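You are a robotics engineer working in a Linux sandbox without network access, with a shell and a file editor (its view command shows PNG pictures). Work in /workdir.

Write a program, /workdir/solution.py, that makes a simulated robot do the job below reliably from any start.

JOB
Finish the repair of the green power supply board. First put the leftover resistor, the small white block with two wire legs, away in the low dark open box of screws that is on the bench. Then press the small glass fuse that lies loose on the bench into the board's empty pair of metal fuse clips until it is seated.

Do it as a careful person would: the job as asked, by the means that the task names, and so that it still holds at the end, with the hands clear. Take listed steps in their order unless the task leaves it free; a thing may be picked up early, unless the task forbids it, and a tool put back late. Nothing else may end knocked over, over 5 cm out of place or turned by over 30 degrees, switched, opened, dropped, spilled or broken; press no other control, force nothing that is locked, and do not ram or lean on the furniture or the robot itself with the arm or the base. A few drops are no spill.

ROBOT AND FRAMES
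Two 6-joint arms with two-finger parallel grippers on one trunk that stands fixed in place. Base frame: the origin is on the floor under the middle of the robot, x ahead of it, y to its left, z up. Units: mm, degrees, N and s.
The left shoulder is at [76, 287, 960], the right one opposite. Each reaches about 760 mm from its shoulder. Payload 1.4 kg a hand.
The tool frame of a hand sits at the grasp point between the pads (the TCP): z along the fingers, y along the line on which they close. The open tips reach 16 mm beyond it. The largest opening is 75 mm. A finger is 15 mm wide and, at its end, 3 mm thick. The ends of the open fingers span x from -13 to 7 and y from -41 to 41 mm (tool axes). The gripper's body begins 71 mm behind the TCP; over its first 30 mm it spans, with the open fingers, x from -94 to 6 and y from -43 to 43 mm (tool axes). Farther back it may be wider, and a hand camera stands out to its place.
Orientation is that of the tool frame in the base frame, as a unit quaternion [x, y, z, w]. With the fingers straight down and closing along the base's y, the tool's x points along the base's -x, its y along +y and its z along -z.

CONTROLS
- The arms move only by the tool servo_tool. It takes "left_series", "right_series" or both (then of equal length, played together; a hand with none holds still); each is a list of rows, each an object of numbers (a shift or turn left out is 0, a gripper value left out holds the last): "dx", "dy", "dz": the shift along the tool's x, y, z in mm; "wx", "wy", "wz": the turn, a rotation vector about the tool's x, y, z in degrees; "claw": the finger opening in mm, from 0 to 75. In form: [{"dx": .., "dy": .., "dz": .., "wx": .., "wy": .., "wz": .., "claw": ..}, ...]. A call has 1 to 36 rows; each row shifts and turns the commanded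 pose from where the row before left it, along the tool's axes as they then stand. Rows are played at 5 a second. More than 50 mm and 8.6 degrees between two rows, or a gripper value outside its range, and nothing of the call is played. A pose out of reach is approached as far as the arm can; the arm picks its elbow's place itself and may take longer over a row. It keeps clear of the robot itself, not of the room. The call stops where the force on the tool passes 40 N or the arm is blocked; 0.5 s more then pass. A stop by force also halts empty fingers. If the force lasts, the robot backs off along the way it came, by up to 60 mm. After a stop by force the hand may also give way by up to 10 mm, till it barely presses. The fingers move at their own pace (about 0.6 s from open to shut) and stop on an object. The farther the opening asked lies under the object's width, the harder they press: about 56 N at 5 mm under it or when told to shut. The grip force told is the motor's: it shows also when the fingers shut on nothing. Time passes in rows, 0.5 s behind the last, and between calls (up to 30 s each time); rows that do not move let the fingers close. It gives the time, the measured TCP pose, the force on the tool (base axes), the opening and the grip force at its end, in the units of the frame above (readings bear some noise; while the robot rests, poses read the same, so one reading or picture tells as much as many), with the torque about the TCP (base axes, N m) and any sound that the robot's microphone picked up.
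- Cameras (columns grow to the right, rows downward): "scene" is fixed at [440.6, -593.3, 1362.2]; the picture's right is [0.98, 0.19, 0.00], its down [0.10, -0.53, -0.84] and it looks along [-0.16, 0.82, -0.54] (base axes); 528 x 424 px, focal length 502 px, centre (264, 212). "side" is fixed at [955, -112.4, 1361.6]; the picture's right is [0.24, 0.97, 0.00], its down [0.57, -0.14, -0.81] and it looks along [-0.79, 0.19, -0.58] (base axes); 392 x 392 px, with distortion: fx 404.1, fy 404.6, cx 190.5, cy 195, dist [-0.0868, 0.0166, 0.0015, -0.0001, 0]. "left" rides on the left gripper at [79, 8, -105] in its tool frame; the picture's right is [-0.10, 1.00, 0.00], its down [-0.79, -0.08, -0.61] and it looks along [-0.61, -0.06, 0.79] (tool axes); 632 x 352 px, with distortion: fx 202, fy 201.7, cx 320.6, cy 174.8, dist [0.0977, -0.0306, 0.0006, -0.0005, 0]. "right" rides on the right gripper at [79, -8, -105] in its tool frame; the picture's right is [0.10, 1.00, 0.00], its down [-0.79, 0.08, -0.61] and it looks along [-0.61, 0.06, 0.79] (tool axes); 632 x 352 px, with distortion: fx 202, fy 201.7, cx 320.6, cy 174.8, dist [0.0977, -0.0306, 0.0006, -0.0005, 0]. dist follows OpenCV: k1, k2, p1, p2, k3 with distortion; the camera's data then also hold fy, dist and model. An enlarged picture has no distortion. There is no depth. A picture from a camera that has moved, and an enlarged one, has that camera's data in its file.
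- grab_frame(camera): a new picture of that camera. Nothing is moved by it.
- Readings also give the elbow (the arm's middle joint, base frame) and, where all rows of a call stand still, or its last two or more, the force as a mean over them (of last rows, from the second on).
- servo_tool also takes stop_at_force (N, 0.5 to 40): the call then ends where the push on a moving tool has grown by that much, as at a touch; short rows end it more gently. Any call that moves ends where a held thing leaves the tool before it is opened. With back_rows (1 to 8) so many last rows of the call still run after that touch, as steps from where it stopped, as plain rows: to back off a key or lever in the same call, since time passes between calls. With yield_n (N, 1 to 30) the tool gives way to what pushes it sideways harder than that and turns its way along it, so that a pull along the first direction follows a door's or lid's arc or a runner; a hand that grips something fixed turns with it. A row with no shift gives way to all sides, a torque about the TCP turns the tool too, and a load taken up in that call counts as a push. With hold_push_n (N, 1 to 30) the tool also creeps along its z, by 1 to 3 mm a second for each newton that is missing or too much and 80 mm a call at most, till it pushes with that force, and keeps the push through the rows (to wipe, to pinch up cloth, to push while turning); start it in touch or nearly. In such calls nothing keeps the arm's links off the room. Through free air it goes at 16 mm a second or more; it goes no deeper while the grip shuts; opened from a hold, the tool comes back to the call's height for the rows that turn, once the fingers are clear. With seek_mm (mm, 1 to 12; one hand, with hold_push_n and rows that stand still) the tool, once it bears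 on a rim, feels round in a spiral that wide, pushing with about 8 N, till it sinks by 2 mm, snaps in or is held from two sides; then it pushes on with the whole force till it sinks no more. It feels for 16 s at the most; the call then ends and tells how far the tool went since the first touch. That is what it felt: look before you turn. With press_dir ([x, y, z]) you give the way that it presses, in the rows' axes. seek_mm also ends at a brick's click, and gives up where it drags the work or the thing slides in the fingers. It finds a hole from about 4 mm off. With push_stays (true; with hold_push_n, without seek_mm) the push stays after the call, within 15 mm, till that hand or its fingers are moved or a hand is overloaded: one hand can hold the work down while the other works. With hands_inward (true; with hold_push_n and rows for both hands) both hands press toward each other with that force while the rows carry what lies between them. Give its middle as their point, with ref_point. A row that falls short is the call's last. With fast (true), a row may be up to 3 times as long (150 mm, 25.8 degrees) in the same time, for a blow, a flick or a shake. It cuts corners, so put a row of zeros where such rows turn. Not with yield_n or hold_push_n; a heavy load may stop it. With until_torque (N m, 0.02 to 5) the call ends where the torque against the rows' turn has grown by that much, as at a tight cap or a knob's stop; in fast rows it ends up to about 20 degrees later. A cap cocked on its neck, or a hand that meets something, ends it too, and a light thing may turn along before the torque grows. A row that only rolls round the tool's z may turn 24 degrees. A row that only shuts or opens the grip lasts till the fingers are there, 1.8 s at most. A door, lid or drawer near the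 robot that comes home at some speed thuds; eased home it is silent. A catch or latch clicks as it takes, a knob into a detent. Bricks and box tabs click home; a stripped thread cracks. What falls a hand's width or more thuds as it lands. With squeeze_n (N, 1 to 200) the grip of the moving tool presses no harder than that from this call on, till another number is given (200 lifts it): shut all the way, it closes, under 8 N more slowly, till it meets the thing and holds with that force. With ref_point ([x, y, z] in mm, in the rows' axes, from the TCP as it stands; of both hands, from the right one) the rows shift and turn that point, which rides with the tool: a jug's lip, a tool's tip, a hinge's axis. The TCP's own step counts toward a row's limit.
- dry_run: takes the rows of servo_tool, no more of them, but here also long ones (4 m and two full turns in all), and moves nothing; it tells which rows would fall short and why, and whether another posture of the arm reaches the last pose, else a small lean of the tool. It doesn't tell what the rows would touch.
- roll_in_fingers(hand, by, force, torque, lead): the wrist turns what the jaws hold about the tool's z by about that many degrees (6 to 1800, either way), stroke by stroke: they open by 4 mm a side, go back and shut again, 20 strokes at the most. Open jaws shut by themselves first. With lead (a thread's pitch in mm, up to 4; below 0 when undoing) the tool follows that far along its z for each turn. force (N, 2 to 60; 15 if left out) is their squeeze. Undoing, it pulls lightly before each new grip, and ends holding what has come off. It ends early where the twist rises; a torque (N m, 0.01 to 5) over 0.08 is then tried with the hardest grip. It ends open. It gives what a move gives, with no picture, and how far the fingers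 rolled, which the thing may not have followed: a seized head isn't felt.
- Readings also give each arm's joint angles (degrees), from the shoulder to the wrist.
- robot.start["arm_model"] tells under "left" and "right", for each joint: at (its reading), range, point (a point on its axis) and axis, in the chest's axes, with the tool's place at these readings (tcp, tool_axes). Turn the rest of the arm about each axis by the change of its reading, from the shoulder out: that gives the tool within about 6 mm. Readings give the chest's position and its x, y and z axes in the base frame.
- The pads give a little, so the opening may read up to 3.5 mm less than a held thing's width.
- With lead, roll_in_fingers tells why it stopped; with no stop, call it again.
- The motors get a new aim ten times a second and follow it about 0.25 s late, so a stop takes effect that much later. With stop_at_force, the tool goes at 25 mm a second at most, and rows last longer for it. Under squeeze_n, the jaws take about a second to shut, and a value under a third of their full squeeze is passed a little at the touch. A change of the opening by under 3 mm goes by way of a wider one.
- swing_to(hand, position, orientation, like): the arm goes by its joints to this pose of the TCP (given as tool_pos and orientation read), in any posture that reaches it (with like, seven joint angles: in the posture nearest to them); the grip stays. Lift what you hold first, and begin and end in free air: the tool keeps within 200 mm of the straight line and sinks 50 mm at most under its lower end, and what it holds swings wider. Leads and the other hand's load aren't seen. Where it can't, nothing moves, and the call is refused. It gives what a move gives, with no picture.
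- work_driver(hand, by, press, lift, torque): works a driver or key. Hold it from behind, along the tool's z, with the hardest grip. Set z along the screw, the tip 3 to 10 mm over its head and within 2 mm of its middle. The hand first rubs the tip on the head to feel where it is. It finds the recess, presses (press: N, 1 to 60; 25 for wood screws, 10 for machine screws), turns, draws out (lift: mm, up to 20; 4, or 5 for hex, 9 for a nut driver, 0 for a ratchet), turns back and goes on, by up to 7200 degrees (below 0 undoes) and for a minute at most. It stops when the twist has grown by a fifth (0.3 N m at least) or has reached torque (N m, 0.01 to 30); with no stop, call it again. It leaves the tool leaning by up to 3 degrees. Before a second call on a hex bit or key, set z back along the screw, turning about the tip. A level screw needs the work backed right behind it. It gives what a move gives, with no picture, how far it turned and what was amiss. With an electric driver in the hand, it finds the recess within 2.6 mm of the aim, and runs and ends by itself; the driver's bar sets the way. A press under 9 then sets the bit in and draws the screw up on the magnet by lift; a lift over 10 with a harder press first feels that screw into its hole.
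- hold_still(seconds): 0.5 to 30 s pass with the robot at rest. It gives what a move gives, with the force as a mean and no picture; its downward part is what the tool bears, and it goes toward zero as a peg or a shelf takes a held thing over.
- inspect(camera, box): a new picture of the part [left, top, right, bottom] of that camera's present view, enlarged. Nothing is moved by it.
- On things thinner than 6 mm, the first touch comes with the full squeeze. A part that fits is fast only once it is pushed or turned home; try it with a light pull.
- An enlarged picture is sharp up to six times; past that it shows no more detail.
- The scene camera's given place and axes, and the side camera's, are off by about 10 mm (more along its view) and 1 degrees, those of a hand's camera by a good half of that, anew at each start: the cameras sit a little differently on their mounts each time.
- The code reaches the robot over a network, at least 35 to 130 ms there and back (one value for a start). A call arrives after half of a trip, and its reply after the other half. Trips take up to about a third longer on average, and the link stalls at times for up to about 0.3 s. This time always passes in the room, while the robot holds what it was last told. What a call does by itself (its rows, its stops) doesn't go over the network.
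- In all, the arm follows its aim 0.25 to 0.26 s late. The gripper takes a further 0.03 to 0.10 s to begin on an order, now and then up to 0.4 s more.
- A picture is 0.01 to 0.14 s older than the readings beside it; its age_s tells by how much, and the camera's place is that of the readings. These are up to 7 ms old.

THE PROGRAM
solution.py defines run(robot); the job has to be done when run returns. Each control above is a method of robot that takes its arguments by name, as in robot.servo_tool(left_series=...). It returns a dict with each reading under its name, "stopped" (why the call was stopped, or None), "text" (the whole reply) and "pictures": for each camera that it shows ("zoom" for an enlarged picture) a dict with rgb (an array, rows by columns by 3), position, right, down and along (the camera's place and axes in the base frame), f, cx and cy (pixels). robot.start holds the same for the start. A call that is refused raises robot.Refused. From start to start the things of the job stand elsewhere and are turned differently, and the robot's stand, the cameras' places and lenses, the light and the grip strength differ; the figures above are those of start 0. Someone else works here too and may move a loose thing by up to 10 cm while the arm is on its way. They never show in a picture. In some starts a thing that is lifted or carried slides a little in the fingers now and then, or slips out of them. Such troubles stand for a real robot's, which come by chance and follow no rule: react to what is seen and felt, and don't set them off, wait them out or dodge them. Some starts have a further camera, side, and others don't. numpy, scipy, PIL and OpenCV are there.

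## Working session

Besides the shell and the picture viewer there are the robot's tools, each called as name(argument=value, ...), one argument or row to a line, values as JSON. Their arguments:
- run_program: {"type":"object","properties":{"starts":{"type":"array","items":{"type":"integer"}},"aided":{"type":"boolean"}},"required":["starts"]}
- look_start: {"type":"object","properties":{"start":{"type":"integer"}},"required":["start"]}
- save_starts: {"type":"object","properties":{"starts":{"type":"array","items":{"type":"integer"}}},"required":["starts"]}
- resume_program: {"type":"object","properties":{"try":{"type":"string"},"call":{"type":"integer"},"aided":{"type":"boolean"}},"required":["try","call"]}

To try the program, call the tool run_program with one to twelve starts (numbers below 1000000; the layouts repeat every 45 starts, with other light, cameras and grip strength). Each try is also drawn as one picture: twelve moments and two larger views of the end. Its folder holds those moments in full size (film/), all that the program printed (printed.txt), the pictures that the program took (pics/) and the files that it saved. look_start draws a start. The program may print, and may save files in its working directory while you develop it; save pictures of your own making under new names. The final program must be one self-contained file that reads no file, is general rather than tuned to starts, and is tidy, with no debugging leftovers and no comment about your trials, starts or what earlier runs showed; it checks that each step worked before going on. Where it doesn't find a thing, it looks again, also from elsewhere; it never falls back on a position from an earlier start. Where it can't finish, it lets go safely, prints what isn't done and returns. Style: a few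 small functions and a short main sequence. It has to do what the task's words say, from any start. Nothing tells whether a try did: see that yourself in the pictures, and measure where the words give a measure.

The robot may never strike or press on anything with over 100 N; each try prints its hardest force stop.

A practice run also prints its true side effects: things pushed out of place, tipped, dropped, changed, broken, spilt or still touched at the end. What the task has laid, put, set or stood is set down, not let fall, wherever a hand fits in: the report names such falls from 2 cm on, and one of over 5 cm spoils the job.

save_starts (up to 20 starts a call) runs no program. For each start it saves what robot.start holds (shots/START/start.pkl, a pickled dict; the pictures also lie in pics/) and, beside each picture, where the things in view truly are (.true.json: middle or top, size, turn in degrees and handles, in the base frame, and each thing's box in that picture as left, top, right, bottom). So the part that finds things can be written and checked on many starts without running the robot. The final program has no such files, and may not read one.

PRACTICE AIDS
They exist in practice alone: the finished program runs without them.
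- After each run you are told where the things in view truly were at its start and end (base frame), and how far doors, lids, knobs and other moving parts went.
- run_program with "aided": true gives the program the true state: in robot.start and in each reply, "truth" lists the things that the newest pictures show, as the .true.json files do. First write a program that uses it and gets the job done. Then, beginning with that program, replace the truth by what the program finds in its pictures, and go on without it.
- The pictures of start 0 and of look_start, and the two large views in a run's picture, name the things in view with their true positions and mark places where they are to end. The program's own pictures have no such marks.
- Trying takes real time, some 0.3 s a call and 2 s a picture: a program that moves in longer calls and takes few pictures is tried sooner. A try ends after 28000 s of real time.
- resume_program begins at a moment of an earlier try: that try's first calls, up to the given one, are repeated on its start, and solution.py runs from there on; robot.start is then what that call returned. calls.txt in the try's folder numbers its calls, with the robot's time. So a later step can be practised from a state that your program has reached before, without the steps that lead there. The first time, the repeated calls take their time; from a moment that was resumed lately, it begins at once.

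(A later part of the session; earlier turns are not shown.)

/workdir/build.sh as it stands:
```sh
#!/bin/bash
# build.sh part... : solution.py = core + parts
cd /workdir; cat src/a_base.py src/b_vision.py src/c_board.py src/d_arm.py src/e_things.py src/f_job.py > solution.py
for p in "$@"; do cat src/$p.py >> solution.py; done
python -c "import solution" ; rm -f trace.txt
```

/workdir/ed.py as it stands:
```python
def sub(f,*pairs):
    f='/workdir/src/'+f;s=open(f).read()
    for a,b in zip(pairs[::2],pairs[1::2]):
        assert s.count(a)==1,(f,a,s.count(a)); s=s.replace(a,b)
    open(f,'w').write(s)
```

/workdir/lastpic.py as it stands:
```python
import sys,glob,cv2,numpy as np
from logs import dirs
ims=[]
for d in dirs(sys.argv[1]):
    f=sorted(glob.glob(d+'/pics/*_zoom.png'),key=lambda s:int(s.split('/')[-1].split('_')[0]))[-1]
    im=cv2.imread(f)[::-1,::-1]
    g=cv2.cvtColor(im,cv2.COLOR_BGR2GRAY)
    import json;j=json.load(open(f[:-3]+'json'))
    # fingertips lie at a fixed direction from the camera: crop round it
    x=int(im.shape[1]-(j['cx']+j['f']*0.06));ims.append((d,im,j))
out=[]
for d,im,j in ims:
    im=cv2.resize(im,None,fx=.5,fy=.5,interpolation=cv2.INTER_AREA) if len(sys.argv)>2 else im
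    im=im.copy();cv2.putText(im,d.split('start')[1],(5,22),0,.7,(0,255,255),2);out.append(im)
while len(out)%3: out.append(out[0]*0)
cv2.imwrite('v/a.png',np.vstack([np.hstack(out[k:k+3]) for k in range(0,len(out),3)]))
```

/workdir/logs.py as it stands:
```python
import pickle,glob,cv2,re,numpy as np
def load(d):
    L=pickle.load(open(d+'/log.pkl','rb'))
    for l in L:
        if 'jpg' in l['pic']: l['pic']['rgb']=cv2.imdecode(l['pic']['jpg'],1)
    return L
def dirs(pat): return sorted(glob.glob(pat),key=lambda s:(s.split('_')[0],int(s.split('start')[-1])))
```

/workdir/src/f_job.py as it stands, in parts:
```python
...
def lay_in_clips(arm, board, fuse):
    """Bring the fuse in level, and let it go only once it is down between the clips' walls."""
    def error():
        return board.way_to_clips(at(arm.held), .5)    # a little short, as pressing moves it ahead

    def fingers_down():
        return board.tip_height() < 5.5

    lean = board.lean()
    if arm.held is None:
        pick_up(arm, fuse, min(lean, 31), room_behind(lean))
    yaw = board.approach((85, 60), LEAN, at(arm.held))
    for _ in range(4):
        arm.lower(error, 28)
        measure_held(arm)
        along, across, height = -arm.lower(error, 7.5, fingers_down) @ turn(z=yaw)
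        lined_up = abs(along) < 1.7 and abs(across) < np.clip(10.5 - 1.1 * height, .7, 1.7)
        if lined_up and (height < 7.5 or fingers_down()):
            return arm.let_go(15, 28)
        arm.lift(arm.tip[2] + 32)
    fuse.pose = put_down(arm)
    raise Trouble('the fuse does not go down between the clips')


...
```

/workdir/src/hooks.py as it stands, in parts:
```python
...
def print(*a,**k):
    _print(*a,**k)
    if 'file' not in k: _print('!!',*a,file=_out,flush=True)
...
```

View /workdir/runs/073_start385/film.png

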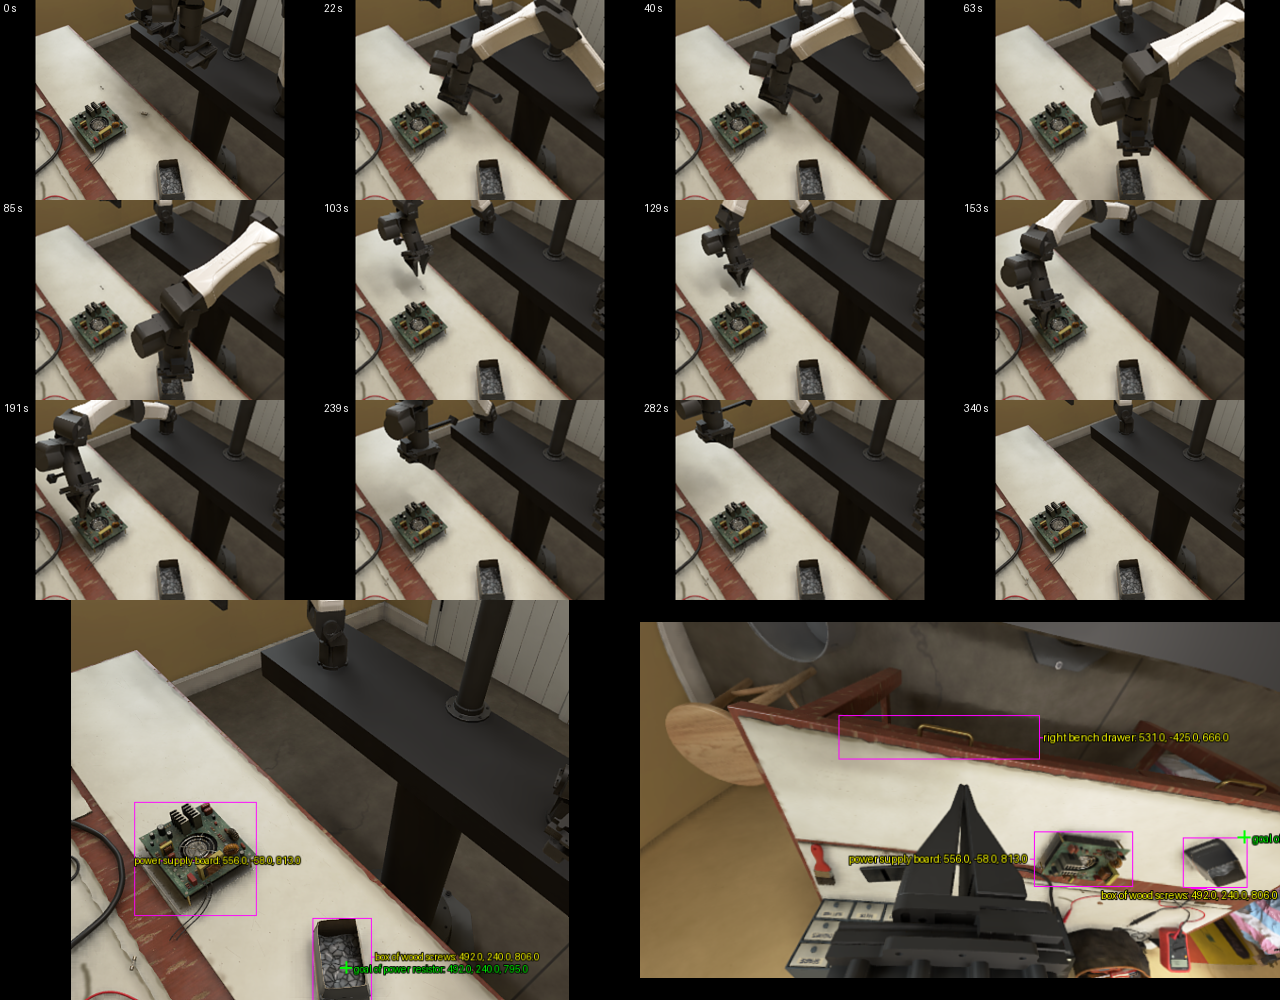

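```bash
cd /workdir && python - <<'E'
import cv2,numpy as np
a=cv2.imread('v/a.png');f=[cv2.imread('runs/073_start385/film/'+n) for n in ('00_0s.png','08_191s.png','09_239s.png','11_340s.png')]
print(f[0].shape)
h,w=f[0].shape[:2]
row=np.hstack([cv2.resize(x[h//2-20:,:w//2],(500,int(500*(h/2+20)/(w/2))),interpolation=cv2.INTER_CUBIC) for x in f])
cv2.imwrite('v/b.png',cv2.resize(np.vstack([a,row]),None,fx=.8,fy=.8,interpolation=cv2.INTER_AREA))
E
sed -n 305,332p runs/073_start385/calls.txt | tr '\n' ';'
```

```text
(400, 640, 3)
305 228.5 s servo_tool;306 228.6 s inspect;307 230.4 s servo_tool;308 231.8 s servo_tool;309 232.6 s servo_tool;310 233.5 s servo_tool;311 234.5 s servo_tool;312 235.8 s servo_tool;313 239.1 s servo_tool;314 239.3 s inspect;315 239.5 s inspect;316 239.7 s inspect;317 239.9 s inspect;318 240.1 s inspect;319 240.3 s inspect;320 240.6 s inspect;321 242.3 s servo_tool;322 242.4 s inspect;323 242.7 s inspect;324 242.9 s inspect;325 243.1 s inspect;326 243.3 s inspect;327 243.6 s inspect;328 243.8 s inspect;329 245.9 s servo_tool;330 246.1 s inspect;331 246.3 s inspect;332 246.5 s inspect;
```

View /workdir/v/b.png

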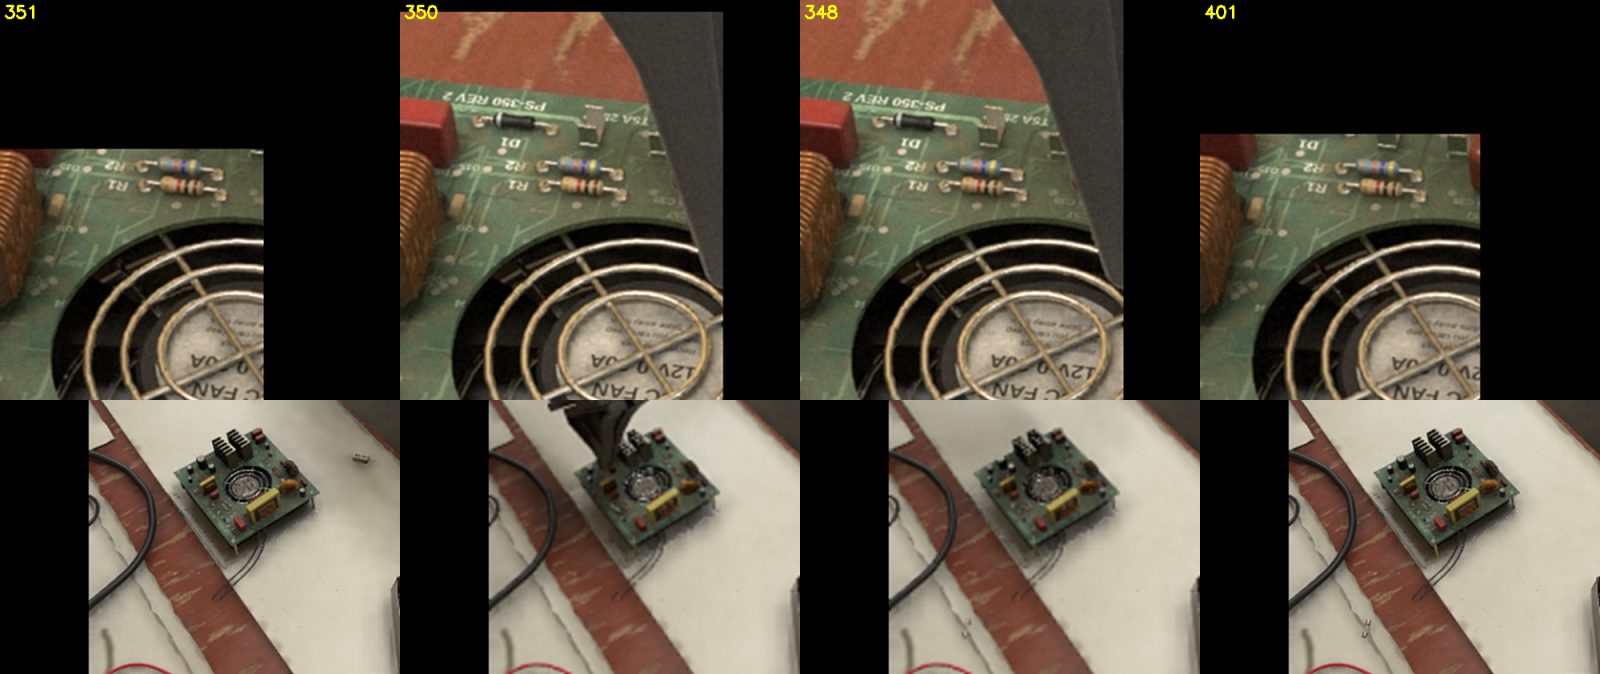

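```bash
cd /workdir && python - <<'E'
import ed
ed.sub('f_job.py',"min(lean, 31)","np.clip(27, lean - 3, min(lean, 31))")
E
./build.sh && cp solution.py final_candidate5.py && python -c "
import numpy as np
print([(l,float(np.clip(27,l-3,min(l,31)))) for l in (22,25,28,30,31,34,38)])"; ./build.sh x12 hooks
```

```text
[(22, 22.0), (25, 25.0), (28, 27.0), (30, 27.0), (31, 28.0), (34, 31.0), (38, 31.0)]
```

run_program(
  starts=[355,400,85,385,366],
  aided=true,
)

```text
start 355: the program ran to its end; ended at 128 s after 177 calls; force stops 0; side effects: none; picture: runs/074_start355/film.png
truly, at the start (base frame, mm): power resistor middle [412.0, 104.0, 784.0], turned 4.0 degrees; box of wood screws middle [559.0, 266.0, 806.0], turned 166.0 degrees; power supply board middle [537.0, 68.0, 813.0], turned -91.0 degrees; board wire middle [478.0, -21.0, 792.0]; board wire middle [486.0, -26.0, 792.0]; fan rotor middle [543.0, 68.0, 797.0], turned to -0.0 degrees (shut 0.0, open 360.0)
truly, at the end (base frame, mm): power resistor middle [412.0, 104.0, 784.0], turned 4.0 degrees; box of wood screws middle [559.0, 266.0, 806.0], turned 166.0 degrees; power supply board middle [537.0, 68.0, 813.0], turned -91.0 degrees; right bench drawer middle [531.0, -375.0, 666.0], slid to 0.0 (shut 0.0, open 300.0); left bench drawer middle [531.0, 335.0, 666.0], slid to 0.0 (shut 0.0, open 300.0)
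truly, parts that move: fan rotor turns from 0 (shut) to 360 (open) degrees: -0 at the start, -0 to -0 on the way, -0 at the end; right bench drawer slides from 0 (shut) to 300 (open) mm: 0 at the start, 0 to 0 on the way, 0 at the end; left bench drawer slides from 0 (shut) to 300 (open) mm: 0 at the start, 0 to 0 on the way, 0 at the end; air flow knob turns from 0 (shut) to 270 (open) degrees: 135 at the start, 135 to 135 on the way, 135 at the end; air heat knob turns from 0 (shut) to 270 (open) degrees: 0 at the start, 0 to 0 on the way, 0 at the end
RESULT True

start 400: the program ran to its end; ended at 112 s after 141 calls; force stops 0; side effects: none; picture: runs/074_start400/film.png
truly, at the start (base frame, mm): power resistor middle [412.0, 104.0, 784.0], turned 4.0 degrees; box of wood screws middle [559.0, 266.0, 806.0], turned 166.0 degrees; power supply board middle [537.0, 68.0, 813.0], turned -91.0 degrees; glass fuse middle [440.0, -180.0, 783.0], turned -90.0 degrees; right bench drawer middle [531.0, -375.0, 666.0], slid to 0.0 (shut 0.0, open 300.0); board wire middle [486.0, -26.0, 792.0]; board wire middle [478.0, -21.0, 792.0]; fan rotor middle [543.0, 68.0, 797.0], turned to -0.0 degrees (shut 0.0, open 360.0); iron cord middle [752.0, -211.0, 788.0]; air gun hose middle [727.0, -106.0, 811.0]; mobile phone middle [740.0, -475.0, 784.0], turned -165.0 degrees
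truly, at the end (base frame, mm): power resistor middle [412.0, 104.0, 784.0], turned 4.0 degrees; box of wood screws middle [559.0, 266.0, 806.0], turned 166.0 degrees; power supply board middle [537.0, 68.0, 813.0], turned -91.0 degrees; right bench drawer middle [531.0, -375.0, 666.0], slid to 0.0 (shut 0.0, open 300.0)
truly, parts that move: right bench drawer slides from 0 (shut) to 300 (open) mm: 0 at the start, 0 to 0 on the way, 0 at the end; fan rotor turns from 0 (shut) to 360 (open) degrees: -0 at the start, -0 to -0 on the way, 0 at the end; air flow knob turns from 0 (shut) to 270 (open) degrees: 135 at the start, 135 to 135 on the way, 135 at the end; iron heat knob turns from 0 (shut) to 270 (open) degrees: 0 at the start, 0 to 0 on the way, 0 at the end; air heat knob turns from 0 (shut) to 270 (open) degrees: 0 at the start, 0 to 0 on the way, 0 at the end; iron switch turns from -12 (shut) to 12 (open) degrees: -12 at the start, -12 to -12 on the way, -12 at the end; air switch turns from -12 (shut) to 12 (open) degrees: -12 at the start, -12 to -12 on the way, -12 at the end; left bench drawer slides from 0 (shut) to 300 (open) mm: 0 at the start, 0 to 0 on the way, 0 at the end
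RESULT True

start 85: the program ran to its end; ended at 99 s after 127 calls; force stops 0; side effects: none; picture: runs/074_start85/film.png
truly, at the start (base frame, mm): power resistor middle [412.0, 104.0, 784.0], turned 4.0 degrees; box of wood screws middle [559.0, 266.0, 806.0], turned 166.0 degrees; power supply board middle [537.0, 68.0, 813.0], turned -91.0 degrees; glass fuse middle [440.0, -180.0, 783.0], turned -90.0 degrees; right bench drawer middle [531.0, -375.0, 666.0], slid to 0.0 (shut 0.0, open 300.0); board wire middle [486.0, -26.0, 792.0]; board wire middle [478.0, -21.0, 792.0]; fan rotor middle [543.0, 68.0, 797.0], turned to -0.0 degrees (shut 0.0, open 360.0); iron cord middle [752.0, -211.0, 788.0]; air gun hose middle [727.0, -106.0, 811.0]; mobile phone middle [740.0, -475.0, 784.0], turned -165.0 degrees
truly, at the end (base frame, mm): power resistor middle [412.0, 104.0, 784.0], turned 4.0 degrees; box of wood screws middle [559.0, 266.0, 806.0], turned 166.0 degrees; power supply board middle [537.0, 68.0, 813.0], turned -91.0 degrees; right bench drawer middle [531.0, -375.0, 666.0], slid to 0.0 (shut 0.0, open 300.0); left bench drawer middle [531.0, 335.0, 666.0], slid to 0.0 (shut 0.0, open 300.0)
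truly, parts that move: right bench drawer slides from 0 (shut) to 300 (open) mm: 0 at the start, 0 to 0 on the way, 0 at the end; fan rotor turns from 0 (shut) to 360 (open) degrees: -0 at the start, -0 to -0 on the way, -0 at the end; left bench drawer slides from 0 (shut) to 300 (open) mm: 0 at the start, 0 to 0 on the way, 0 at the end; air flow knob turns from 0 (shut) to 270 (open) degrees: 135 at the start, 135 to 135 on the way, 135 at the end; iron heat knob turns from 0 (shut) to 270 (open) degrees: 0 at the start, 0 to 0 on the way, 0 at the end; air heat knob turns from 0 (shut) to 270 (open) degrees: 0 at the start, 0 to 0 on the way, 0 at the end; iron switch turns from -12 (shut) to 12 (open) degrees: -12 at the start, -12 to -12 on the way, -12 at the end; air switch turns from -12 (shut) to 12 (open) degrees: -12 at the start, -12 to -12 on the way, -12 at the end
RESULT True

start 385: the program ran to its end; ended at 102 s after 125 calls; force stops 0; side effects: none; picture: runs/074_start385/film.png
truly, at the start (base frame, mm): power resistor middle [389.0, -21.0, 784.0], turned -53.0 degrees; box of wood screws middle [492.0, 240.0, 806.0], turned 57.0 degrees; power supply board middle [556.0, -58.0, 813.0], turned 92.0 degrees; fan rotor middle [550.0, -58.0, 797.0], turned to 0.0 degrees (shut 0.0, open 360.0); board wire middle [603.0, 38.0, 792.0]; board wire middle [611.0, 34.0, 792.0]
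truly, at the end (base frame, mm): power resistor middle [389.0, -21.0, 784.0], turned -53.0 degrees; box of wood screws middle [492.0, 240.0, 806.0], turned 57.0 degrees; power supply board middle [556.0, -58.0, 813.0], turned 92.0 degrees; right bench drawer middle [531.0, -425.0, 666.0], slid to 0.0 (shut 0.0, open 300.0)
truly, parts that move: fan rotor turns from 0 (shut) to 360 (open) degrees: 0 at the start, 0 to 0 on the way, 0 at the end; right bench drawer slides from 0 (shut) to 300 (open) mm: 0 at the start, 0 to 0 on the way, 0 at the end; air flow knob turns from 0 (shut) to 270 (open) degrees: 135 at the start, 135 to 135 on the way, 135 at the end; air heat knob turns from 0 (shut) to 270 (open) degrees: 0 at the start, 0 to 0 on the way, 0 at the end; alcohol spray bottle trigger turns from 0 (shut) to 20 (open) degrees: -0 at the start, -0 to -0 on the way, -0 at the end; left bench drawer slides from 0 (shut) to 300 (open) mm: 0 at the start, 0 to 0 on the way, 0 at the end
RESULT True

start 366: the program ran to its end; ended at 116 s after 143 calls; force stops 0; side effects: none; picture: runs/074_start366/film.png
truly, at the start (base frame, mm): power resistor middle [314.0, 213.0, 784.0], turned -25.0 degrees; box of wood screws middle [474.0, 270.0, 806.0], turned 81.0 degrees; power supply board middle [478.0, 40.0, 813.0], turned 163.0 degrees; glass fuse middle [390.0, -180.0, 783.0], turned -90.0 degrees; right bench drawer middle [481.0, -375.0, 666.0], slid to 0.0 (shut 0.0, open 300.0); board wire middle [401.0, 114.0, 792.0]; board wire middle [408.0, 121.0, 792.0]; charging plug middle [669.0, -398.0, 784.0], turned -165.0 degrees; iron cord middle [702.0, -211.0, 788.0]; fan rotor middle [477.0, 34.0, 797.0], turned to -0.0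 degrees (shut 0.0, open 360.0); air gun hose middle [677.0, -106.0, 811.0]; mobile phone middle [690.0, -475.0, 784.0], turned -165.0 degrees; left bench drawer middle [481.0, 335.0, 666.0], slid to 0.0 (shut 0.0, open 300.0)
truly, at the end (base frame, mm): power resistor middle [314.0, 213.0, 784.0], turned -25.0 degrees; box of wood screws middle [474.0, 270.0, 806.0], turned 81.0 degrees; power supply board middle [478.0, 40.0, 813.0], turned 164.0 degrees; board wire middle [408.0, 121.0, 792.0]; board wire middle [401.0, 114.0, 792.0]; right bench drawer middle [481.0, -375.0, 666.0], slid to 0.0 (shut 0.0, open 300.0); left bench drawer middle [481.0, 335.0, 666.0], slid to 0.0 (shut 0.0, open 300.0); glass fuse middle [477.0, 86.0, 819.0], turned 163.0 degrees
truly, parts that move: right bench drawer slides from 0 (shut) to 300 (open) mm: 0 at the start, 0 to 0 on the way, 0 at the end; fan rotor turns from 0 (shut) to 360 (open) degrees: -0 at the start, -0 to -0 on the way, -0 at the end; left bench drawer slides from 0 (shut) to 300 (open) mm: 0 at the start, 0 to 0 on the way, 0 at the end; air heat knob turns from 0 (shut) to 270 (open) degrees: 0 at the start, 0 to 0 on the way, 0 at the end; air flow knob turns from 0 (shut) to 270 (open) degrees: 135 at the start, 135 to 135 on the way, 135 at the end; air switch turns from -12 (shut) to 12 (open) degrees: -12 at the start, -12 to -12 on the way, -12 at the end
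RESULT True
```

```bash
cd /workdir && ./build.sh && cmp solution.py final_candidate5.py && awk 'length>120' solution.py; grep -n "pickle\|truth\|open(" solution.py; for n in 541 586 430 475 445 411 417 428 439 449 414 423; do ls -d runs/*_start$n shots/$n 2>/dev/null; done
```

```text
(no output)
```

run_program(
  starts=[541,586,430,475,445,411,417,428,439,449,414,423],
)

```text
start 541: the program ran to its end; ended at 180 s after 239 calls; force stops 0; side effects: none; picture: runs/075_start541/film.png
truly, at the start (base frame, mm): power resistor middle [424.0, 61.0, 784.0], turned 142.0 degrees; box of wood screws middle [579.0, 188.0, 806.0], turned -82.0 degrees; power supply board middle [587.0, -22.0, 813.0], turned 55.0 degrees; fan rotor middle [582.0, -18.0, 797.0], turned to -0.0 degrees (shut 0.0, open 360.0)
truly, at the end (base frame, mm): power resistor middle [577.0, 188.0, 787.0], turned 97.0 degrees; box of wood screws middle [578.0, 188.0, 806.0], turned -81.0 degrees; power supply board middle [587.0, -22.0, 813.0], turned 55.0 degrees
truly, parts that move: fan rotor turns from 0 (shut) to 360 (open) degrees: -0 at the start, -0 to -0 on the way, 0 at the end; left bench drawer slides from 0 (shut) to 300 (open) mm: 0 at the start, 0 to 0 on the way, 0 at the end; air heat knob turns from 0 (shut) to 270 (open) degrees: 0 at the start, 0 to 0 on the way, 0 at the end; air flow knob turns from 0 (shut) to 270 (open) degrees: 135 at the start, 135 to 135 on the way, 135 at the end; air switch turns from -12 (shut) to 12 (open) degrees: -12 at the start, -12 to -12 on the way, -12 at the end; iron switch turns from -12 (shut) to 12 (open) degrees: -12 at the start, -12 to -12 on the way, -12 at the end; iron heat knob turns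 from 0 (shut) to 270 (open) degrees: 0 at the start, 0 to 0 on the way, 0 at the end; right bench drawer slides from 0 (shut) to 300 (open) mm: 0 at the start, 0 to 0 on the way, 0 at the end
Done.

start 586: the program ran to its end; ended at 192 s after 244 calls; force stops 0; side effects: none; picture: runs/075_start586/film.png
truly, at the start (base frame, mm): power resistor middle [424.0, 61.0, 784.0], turned 142.0 degrees; box of wood screws middle [579.0, 188.0, 806.0], turned -82.0 degrees; power supply board middle [587.0, -22.0, 813.0], turned 55.0 degrees; glass fuse middle [490.0, -180.0, 783.0], turned -90.0 degrees; fan rotor middle [582.0, -18.0, 797.0], turned to -0.0 degrees (shut 0.0, open 360.0)
truly, at the end (base frame, mm): power resistor middle [582.0, 187.0, 787.0], turned 95.0 degrees; box of wood screws middle [577.0, 188.0, 806.0], turned -81.0 degrees; power supply board middle [587.0, -22.0, 813.0], turned 55.0 degrees
truly, parts that move: fan rotor turns from 0 (shut) to 360 (open) degrees: -0 at the start, -0 to -0 on the way, 0 at the end; left bench drawer slides from 0 (shut) to 300 (open) mm: 0 at the start, 0 to 0 on the way, 0 at the end; air heat knob turns from 0 (shut) to 270 (open) degrees: 0 at the start, 0 to 0 on the way, 0 at the end; air flow knob turns from 0 (shut) to 270 (open) degrees: 135 at the start, 135 to 135 on the way, 135 at the end; air switch turns from -12 (shut) to 12 (open) degrees: -12 at the start, -12 to -12 on the way, -12 at the end; iron switch turns from -12 (shut) to 12 (open) degrees: -12 at the start, -12 to -12 on the way, -12 at the end; right bench drawer slides from 0 (shut) to 300 (open) mm: 0 at the start, 0 to 0 on the way, 0 at the end; iron heat knob turns from 0 (shut)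 to 270 (open) degrees: 0 at the start, 0 to 0 on the way, 0 at the end
Done.

start 430: the program ran to its end; ended at 171 s after 231 calls; force stops 0; side effects: none; picture: runs/075_start430/film.png
truly, at the start (base frame, mm): power resistor middle [389.0, -21.0, 784.0], turned -53.0 degrees; box of wood screws middle [492.0, 240.0, 806.0], turned 57.0 degrees; power supply board middle [556.0, -58.0, 813.0], turned 92.0 degrees; fan rotor middle [550.0, -58.0, 797.0], turned to 0.0 degrees (shut 0.0, open 360.0); board wire middle [603.0, 38.0, 792.0]; board wire middle [611.0, 34.0, 792.0]
truly, at the end (base frame, mm): power resistor middle [489.0, 235.0, 787.0], turned 57.0 degrees; box of wood screws middle [492.0, 240.0, 806.0], turned 57.0 degrees; power supply board middle [556.0, -58.0, 813.0], turned 92.0 degrees; right bench drawer middle [531.0, -425.0, 666.0], slid to 0.0 (shut 0.0, open 300.0)
truly, parts that move: fan rotor turns from 0 (shut) to 360 (open) degrees: 0 at the start, 0 to 0 on the way, -0 at the end; right bench drawer slides from 0 (shut) to 300 (open) mm: 0 at the start, 0 to 0 on the way, 0 at the end; left bench drawer slides from 0 (shut) to 300 (open) mm: 0 at the start, 0 to 0 on the way, 0 at the end; air heat knob turns from 0 (shut) to 270 (open) degrees: 0 at the start, 0 to 0 on the way, 0 at the end; alcohol spray bottle trigger turns from 0 (shut) to 20 (open) degrees: -0 at the start, -0 to -0 on the way, -0 at the end
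Done.

start 475: the program ran to its end; ended at 174 s after 226 calls; force stops 0; side effects: none; picture: runs/075_start475/film.png
truly, at the start (base frame, mm): power resistor middle [389.0, -21.0, 784.0], turned -53.0 degrees; box of wood screws middle [492.0, 240.0, 806.0], turned 57.0 degrees; power supply board middle [556.0, -58.0, 813.0], turned 92.0 degrees; glass fuse middle [440.0, -230.0, 783.0], turned -90.0 degrees; fan rotor middle [550.0, -58.0, 797.0], turned to 0.0 degrees (shut 0.0, open 360.0); board wire middle [603.0, 38.0, 792.0]; board wire middle [611.0, 34.0, 792.0]
truly, at the end (base frame, mm): power resistor middle [488.0, 238.0, 787.0], turned 57.0 degrees; box of wood screws middle [492.0, 240.0, 806.0], turned 57.0 degrees; power supply board middle [556.0, -58.0, 813.0], turned 92.0 degrees; right bench drawer middle [531.0, -425.0, 666.0], slid to 0.0 (shut 0.0, open 300.0)
truly, parts that move: fan rotor turns from 0 (shut) to 360 (open) degrees: 0 at the start, 0 to 0 on the way, 0 at the end; right bench drawer slides from 0 (shut) to 300 (open) mm: 0 at the start, 0 to 0 on the way, 0 at the end; left bench drawer slides from 0 (shut) to 300 (open) mm: 0 at the start, 0 to 0 on the way, 0 at the end; air heat knob turns from 0 (shut) to 270 (open) degrees: 0 at the start, 0 to 0 on the way, 0 at the end; air flow knob turns from 0 (shut) to 270 (open) degrees: 135 at the start, 135 to 135 on the way, 135 at the end; alcohol spray bottle trigger turns from 0 (shut) to 20 (open) degrees: -0 at the start, -0 to -0 on the way, -0 at the end
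Done.

start 445: the program ran to its end; ended at 188 s after 241 calls; force stops 0; side effects: none; picture: runs/075_start445/film.png
truly, at the start (base frame, mm): power resistor middle [412.0, 104.0, 784.0], turned 4.0 degrees; box of wood screws middle [559.0, 266.0, 806.0], turned 166.0 degrees; power supply board middle [537.0, 68.0, 813.0], turned -91.0 degrees; glass fuse middle [440.0, -180.0, 783.0], turned -90.0 degrees; board wire middle [478.0, -21.0, 792.0]; board wire middle [486.0, -26.0, 792.0]; fan rotor middle [543.0, 68.0, 797.0], turned to -0.0 degrees (shut 0.0, open 360.0)
truly, at the end (base frame, mm): power resistor middle [561.0, 265.0, 787.0], turned -15.0 degrees; box of wood screws middle [559.0, 266.0, 806.0], turned 166.0 degrees; power supply board middle [537.0, 68.0, 813.0], turned -91.0 degrees; right bench drawer middle [531.0, -375.0, 666.0], slid to 0.0 (shut 0.0, open 300.0); left bench drawer middle [531.0, 335.0, 666.0], slid to 0.0 (shut 0.0, open 300.0)
truly, parts that move: fan rotor turns from 0 (shut) to 360 (open) degrees: -0 at the start, -0 to -0 on the way, -0 at the end; right bench drawer slides from 0 (shut) to 300 (open) mm: 0 at the start, 0 to 0 on the way, 0 at the end; left bench drawer slides from 0 (shut) to 300 (open) mm: 0 at the start, 0 to 0 on the way, 0 at the end; air heat knob turns from 0 (shut) to 270 (open) degrees: 0 at the start, 0 to 0 on the way, 0 at the end; air switch turns from -12 (shut) to 12 (open) degrees: -12 at the start, -12 to -12 on the way, -12 at the end
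Done.

start 411: the program ran to its end; ended at 187 s after 230 calls; force stops 0; side effects: none; picture: runs/075_start411/film.png
truly, at the start (base frame, mm): power resistor middle [314.0, 213.0, 784.0], turned -25.0 degrees; box of wood screws middle [474.0, 270.0, 806.0], turned 81.0 degrees; power supply board middle [478.0, 40.0, 813.0], turned 163.0 degrees; board wire middle [401.0, 114.0, 792.0]; board wire middle [408.0, 121.0, 792.0]; glass fuse middle [390.0, -180.0, 783.0], turned -90.0 degrees; fan rotor middle [477.0, 34.0, 797.0], turned to -0.0 degrees (shut 0.0, open 360.0); left bench drawer middle [481.0, 335.0, 666.0], slid to 0.0 (shut 0.0, open 300.0)
truly, at the end (base frame, mm): power resistor middle [474.0, 265.0, 787.0], turned 83.0 degrees; box of wood screws middle [474.0, 270.0, 806.0], turned 81.0 degrees; power supply board middle [478.0, 40.0, 813.0], turned 163.0 degrees; board wire middle [408.0, 121.0, 792.0]; board wire middle [401.0, 114.0, 792.0]; right bench drawer middle [481.0, -375.0, 666.0], slid to 0.0 (shut 0.0, open 300.0); left bench drawer middle [481.0, 335.0, 666.0], slid to 0.0 (shut 0.0, open 300.0); glass fuse middle [477.0, 86.0, 819.0], turned 163.0 degrees
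truly, parts that move: fan rotor turns from 0 (shut) to 360 (open) degrees: -0 at the start, -0 to -0 on the way, -0 at the end; left bench drawer slides from 0 (shut) to 300 (open) mm: 0 at the start, 0 to 0 on the way, 0 at the end; right bench drawer slides from 0 (shut) to 300 (open) mm: 0 at the start, 0 to 0 on the way, 0 at the end; range dial turns from 0 (shut) to 324 (open) degrees: 252 at the start, 252 to 252 on the way, 252 at the end; air heat knob turns from 0 (shut) to 270 (open) degrees: 0 at the start, 0 to 0 on the way, 0 at the end; air flow knob turns from 0 (shut) to 270 (open) degrees: 135 at the start, 135 to 135 on the way, 135 at the end; air switch turns from -12 (shut) to 12 (open) degrees: -12 at the start, -12 to -12 on the way, -12 at the end
Done.

start 417: the program ran to its end; ended at 168 s after 220 calls; force stops 0; side effects: none; picture: runs/075_start417/film.png
truly, at the start (base frame, mm): power resistor middle [365.0, 96.0, 784.0], turned 71.0 degrees; box of wood screws middle [532.0, 143.0, 806.0], turned 13.0 degrees; power supply board middle [532.0, -33.0, 813.0], turned 95.0 degrees; glass fuse middle [440.0, -180.0, 783.0], turned -90.0 degrees; fan rotor middle [526.0, -34.0, 797.0], turned to -0.0 degrees (shut 0.0, open 360.0); board wire middle [572.0, 65.0, 792.0]; board wire middle [581.0, 62.0, 792.0]
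truly, at the end (base frame, mm): power resistor middle [534.0, 142.0, 787.0], turned -167.0 degrees; box of wood screws middle [532.0, 143.0, 806.0], turned 13.0 degrees; power supply board middle [532.0, -33.0, 813.0], turned 95.0 degrees; right bench drawer middle [531.0, -375.0, 666.0], slid to 0.0 (shut 0.0, open 300.0); left bench drawer middle [531.0, 335.0, 666.0], slid to 0.0 (shut 0.0, open 300.0)
truly, parts that move: fan rotor turns from 0 (shut) to 360 (open) degrees: -0 at the start, -0 to -0 on the way, -0 at the end; right bench drawer slides from 0 (shut) to 300 (open) mm: 0 at the start, 0 to 0 on the way, 0 at the end; left bench drawer slides from 0 (shut) to 300 (open) mm: 0 at the start, 0 to 0 on the way, 0 at the end; air heat knob turns from 0 (shut) to 270 (open) degrees: 0 at the start, 0 to 0 on the way, 0 at the end; air flow knob turns from 0 (shut) to 270 (open) degrees: 135 at the start, 135 to 135 on the way, 135 at the end; iron heat knob turns from 0 (shut) to 270 (open) degrees: 0 at the start, 0 to 0 on the way, 0 at the end; air switch turns from -12 (shut) to 12 (open) degrees: -12 at the start, -12 to -12 on the way, -12 at the end; iron switch turns from -12 (shut) to 12 (open) degrees: -12 at the start, -12 to -12 on the way, -12 at the end
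Done.

start 428: the program ran to its end; ended at 174 s after 235 calls; force stops 0; side effects: none; picture: runs/075_start428/film.png
truly, at the start (base frame, mm): power resistor middle [361.0, 164.0, 784.0], turned -49.0 degrees; box of wood screws middle [510.0, 147.0, 806.0], turned -7.0 degrees; power supply board middle [516.0, 0.0, 813.0], turned 80.0 degrees; glass fuse middle [440.0, -180.0, 783.0], turned -90.0 degrees; fan rotor middle [510.0, 1.0, 797.0], turned to 0.0 degrees (shut 0.0, open 360.0); board wire middle [580.0, 85.0, 792.0]; board wire middle [588.0, 79.0, 792.0]
truly, at the end (base frame, mm): power resistor middle [507.0, 145.0, 787.0], turned -5.0 degrees; box of wood screws middle [510.0, 147.0, 806.0], turned -7.0 degrees; power supply board middle [516.0, 0.0, 813.0], turned 80.0 degrees; right bench drawer middle [531.0, -375.0, 666.0], slid to 0.0 (shut 0.0, open 300.0)
truly, parts that move: fan rotor turns from 0 (shut) to 360 (open) degrees: 0 at the start, 0 to 0 on the way, -0 at the end; right bench drawer slides from 0 (shut) to 300 (open) mm: 0 at the start, 0 to 0 on the way, 0 at the end; left bench drawer slides from 0 (shut) to 300 (open) mm: 0 at the start, 0 to 0 on the way, 0 at the end; air heat knob turns from 0 (shut) to 270 (open) degrees: 0 at the start, 0 to 0 on the way, 0 at the end; air flow knob turns from 0 (shut) to 270 (open) degrees: 135 at the start, 135 to 135 on the way, 135 at the end; iron heat knob turns from 0 (shut) to 270 (open) degrees: 0 at the start, 0 to 0 on the way, 0 at the end; alcohol spray bottle trigger turns from 0 (shut) to 20 (open) degrees: -0 at the start, -0 to -0 on the way, -0 at the end
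Done.

start 439: the program ran to its end; ended at 179 s after 260 calls; force stops 0; side effects: none; picture: runs/075_start439/film.png
truly, at the start (base frame, mm): power resistor middle [455.0, 166.0, 784.0], turned -60.0 degrees; box of wood screws middle [507.0, 322.0, 806.0], turned -166.0 degrees; power supply board middle [518.0, 6.0, 813.0], turned 107.0 degrees; glass fuse middle [490.0, -130.0, 783.0], turned -90.0 degrees; right bench drawer middle [581.0, -325.0, 666.0], slid to 0.0 (shut 0.0, open 300.0); fan rotor middle [512.0, 5.0, 797.0], turned to -0.0 degrees (shut 0.0, open 360.0); board wire middle [536.0, 112.0, 792.0]; board wire middle [546.0, 110.0, 792.0]; mobile phone middle [790.0, -425.0, 784.0], turned -165.0 degrees; iron cord middle [802.0, -161.0, 788.0]
truly, at the end (base frame, mm): power resistor middle [506.0, 321.0, 787.0], turned 13.0 degrees; box of wood screws middle [507.0, 322.0, 806.0], turned -166.0 degrees; power supply board middle [518.0, 6.0, 813.0], turned 107.0 degrees
truly, parts that move: right bench drawer slides from 0 (shut) to 300 (open) mm: 0 at the start, 0 to 0 on the way, 0 at the end; fan rotor turns from 0 (shut) to 360 (open) degrees: -0 at the start, -0 to -0 on the way, -0 at the end; left bench drawer slides from 0 (shut) to 300 (open) mm: 0 at the start, 0 to 0 on the way, 0 at the end; air heat knob turns from 0 (shut) to 270 (open) degrees: 0 at the start, 0 to 0 on the way, 0 at the end; air flow knob turns from 0 (shut) to 270 (open) degrees: 135 at the start, 135 to 135 on the way, 135 at the end; air switch turns from -12 (shut) to 12 (open) degrees: -12 at the start, -12 to -12 on the way, -12 at the end; alcohol spray bottle trigger turns from 0 (shut) to 20 (open) degrees: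 -0 at the start, -0 to -0 on the way, -0 at the end
Done.

start 449: the program ran to its end; ended at 202 s after 264 calls; force stops 0; side effects: none; picture: runs/075_start449/film.png
truly, at the start (base frame, mm): power resistor middle [436.0, 206.0, 784.0], turned 150.0 degrees; box of wood screws middle [423.0, 99.0, 806.0], turned 111.0 degrees; power supply board middle [471.0, -113.0, 813.0], turned -73.0 degrees; board wire middle [442.0, -217.0, 792.0]; board wire middle [451.0, -218.0, 792.0]; fan rotor middle [477.0, -112.0, 797.0], turned to -0.0 degrees (shut 0.0, open 360.0)
truly, at the end (base frame, mm): power resistor middle [422.0, 98.0, 787.0], turned 111.0 degrees; box of wood screws middle [423.0, 99.0, 806.0], turned 111.0 degrees; power supply board middle [471.0, -113.0, 813.0], turned -73.0 degrees; board wire middle [442.0, -217.0, 792.0]; board wire middle [451.0, -218.0, 792.0]; glass fuse middle [433.0, -140.0, 819.0], turned -73.0 degrees; fan rotor middle [477.0, -112.0, 797.0], turned to -0.0 degrees (shut 0.0, open 360.0)
truly, parts that move: fan rotor turns from 0 (shut) to 360 (open) degrees: -0 at the start, -0 to -0 on the way, -0 at the end; left bench drawer slides from 0 (shut) to 300 (open) mm: 0 at the start, 0 to 0 on the way, 0 at the end; air heat knob turns from 0 (shut) to 270 (open) degrees: 0 at the start, 0 to 0 on the way, 0 at the end; air flow knob turns from 0 (shut) to 270 (open) degrees: 135 at the start, 135 to 135 on the way, 135 at the end; right bench drawer slides from 0 (shut) to 300 (open) mm: 0 at the start, 0 to 0 on the way, 0 at the end; iron heat knob turns from 0 (shut) to 270 (open) degrees: 0 at the start, 0 to 0 on the way, 0 at the end
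Trying again, as the box is not where it was.
Done.

start 414: the program ran to its end; ended at 203 s after 257 calls; force stops 0; side effects: none; picture: runs/075_start414/film.png
truly, at the start (base frame, mm): power resistor middle [517.0, 134.0, 784.0], turned -108.0 degrees; box of wood screws middle [557.0, 250.0, 806.0], turned 56.0 degrees; power supply board middle [459.0, -2.0, 813.0], turned -94.0 degrees; board wire middle [396.0, -88.0, 789.0]; board wire middle [403.0, -93.0, 791.0]; fan rotor middle [465.0, -2.0, 797.0], turned to -0.0 degrees (shut 0.0, open 360.0)
truly, at the end (base frame, mm): power resistor middle [559.0, 249.0, 787.0], turned 55.0 degrees; box of wood screws middle [557.0, 250.0, 806.0], turned 56.0 degrees; power supply board middle [459.0, -2.0, 813.0], turned -94.0 degrees; board wire middle [403.0, -93.0, 791.0]; board wire middle [396.0, -88.0, 789.0]
truly, parts that move: fan rotor turns from 0 (shut) to 360 (open) degrees: -0 at the start, -0 to -0 on the way, -0 at the end; left bench drawer slides from 0 (shut) to 300 (open) mm: 0 at the start, 0 to 0 on the way, 0 at the end; air heat knob turns from 0 (shut) to 270 (open) degrees: 0 at the start, 0 to 0 on the way, 0 at the end; air flow knob turns from 0 (shut) to 270 (open) degrees: 135 at the start, 135 to 135 on the way, 135 at the end; iron heat knob turns from 0 (shut) to 270 (open) degrees: 0 at the start, 0 to 0 on the way, 0 at the end; right bench drawer slides from 0 (shut) to 300 (open) mm: 0 at the start, 0 to 0 on the way, 0 at the end
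Done.

start 423: the program ran to its end; ended at 211 s after 299 calls; force stops 0; side effects: none; picture: runs/075_start423/film.png
truly, at the start (base frame, mm): power resistor middle [391.0, 58.0, 784.0], turned -162.0 degrees; box of wood screws middle [464.0, 292.0, 806.0], turned -163.0 degrees; power supply board middle [454.0, -71.0, 813.0], turned 170.0 degrees; board wire middle [370.0, -6.0, 792.0]; board wire middle [376.0, 2.0, 792.0]; fan rotor middle [453.0, -77.0, 797.0], turned to -0.0 degrees (shut 0.0, open 360.0)
truly, at the end (base frame, mm): power resistor middle [462.0, 293.0, 787.0], turned -164.0 degrees; box of wood screws middle [464.0, 292.0, 806.0], turned -163.0 degrees; power supply board middle [454.0, -71.0, 813.0], turned 170.0 degrees; fan rotor middle [453.0, -77.0, 797.0], turned to -0.0 degrees (shut 0.0, open 360.0); right bench drawer middle [531.0, -375.0, 666.0], slid to 0.0 (shut 0.0, open 300.0)
truly, parts that move: fan rotor turns from 0 (shut) to 360 (open) degrees: -0 at the start, -0 to -0 on the way, -0 at the end; right bench drawer slides from 0 (shut) to 300 (open) mm: 0 at the start, 0 to 0 on the way, 0 at the end; left bench drawer slides from 0 (shut) to 300 (open) mm: 0 at the start, 0 to 0 on the way, 0 at the end; air heat knob turns from 0 (shut) to 270 (open) degrees: 0 at the start, 0 to 0 on the way, 0 at the end; air flow knob turns from 0 (shut) to 270 (open) degrees: 135 at the start, 135 to 135 on the way, 135 at the end; iron heat knob turns from 0 (shut) to 270 (open) degrees: 0 at the start, 0 to 0 on the way, 0 at the end
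Trying again, as the resistor is not where it was.
Done.
```

```bash
cd /workdir && cmp solution.py final_candidate5.py && echo same && wc -l solution.py && python lastpic.py 'runs/075_*' half; ls runs | tail -15
```

```text
same
878 solution.py
074_start385
074_start400
074_start85
075_start411
075_start414
075_start417
075_start423
075_start428
075_start430
075_start439
075_start445
075_start449
075_start475
075_start541
075_start586
```

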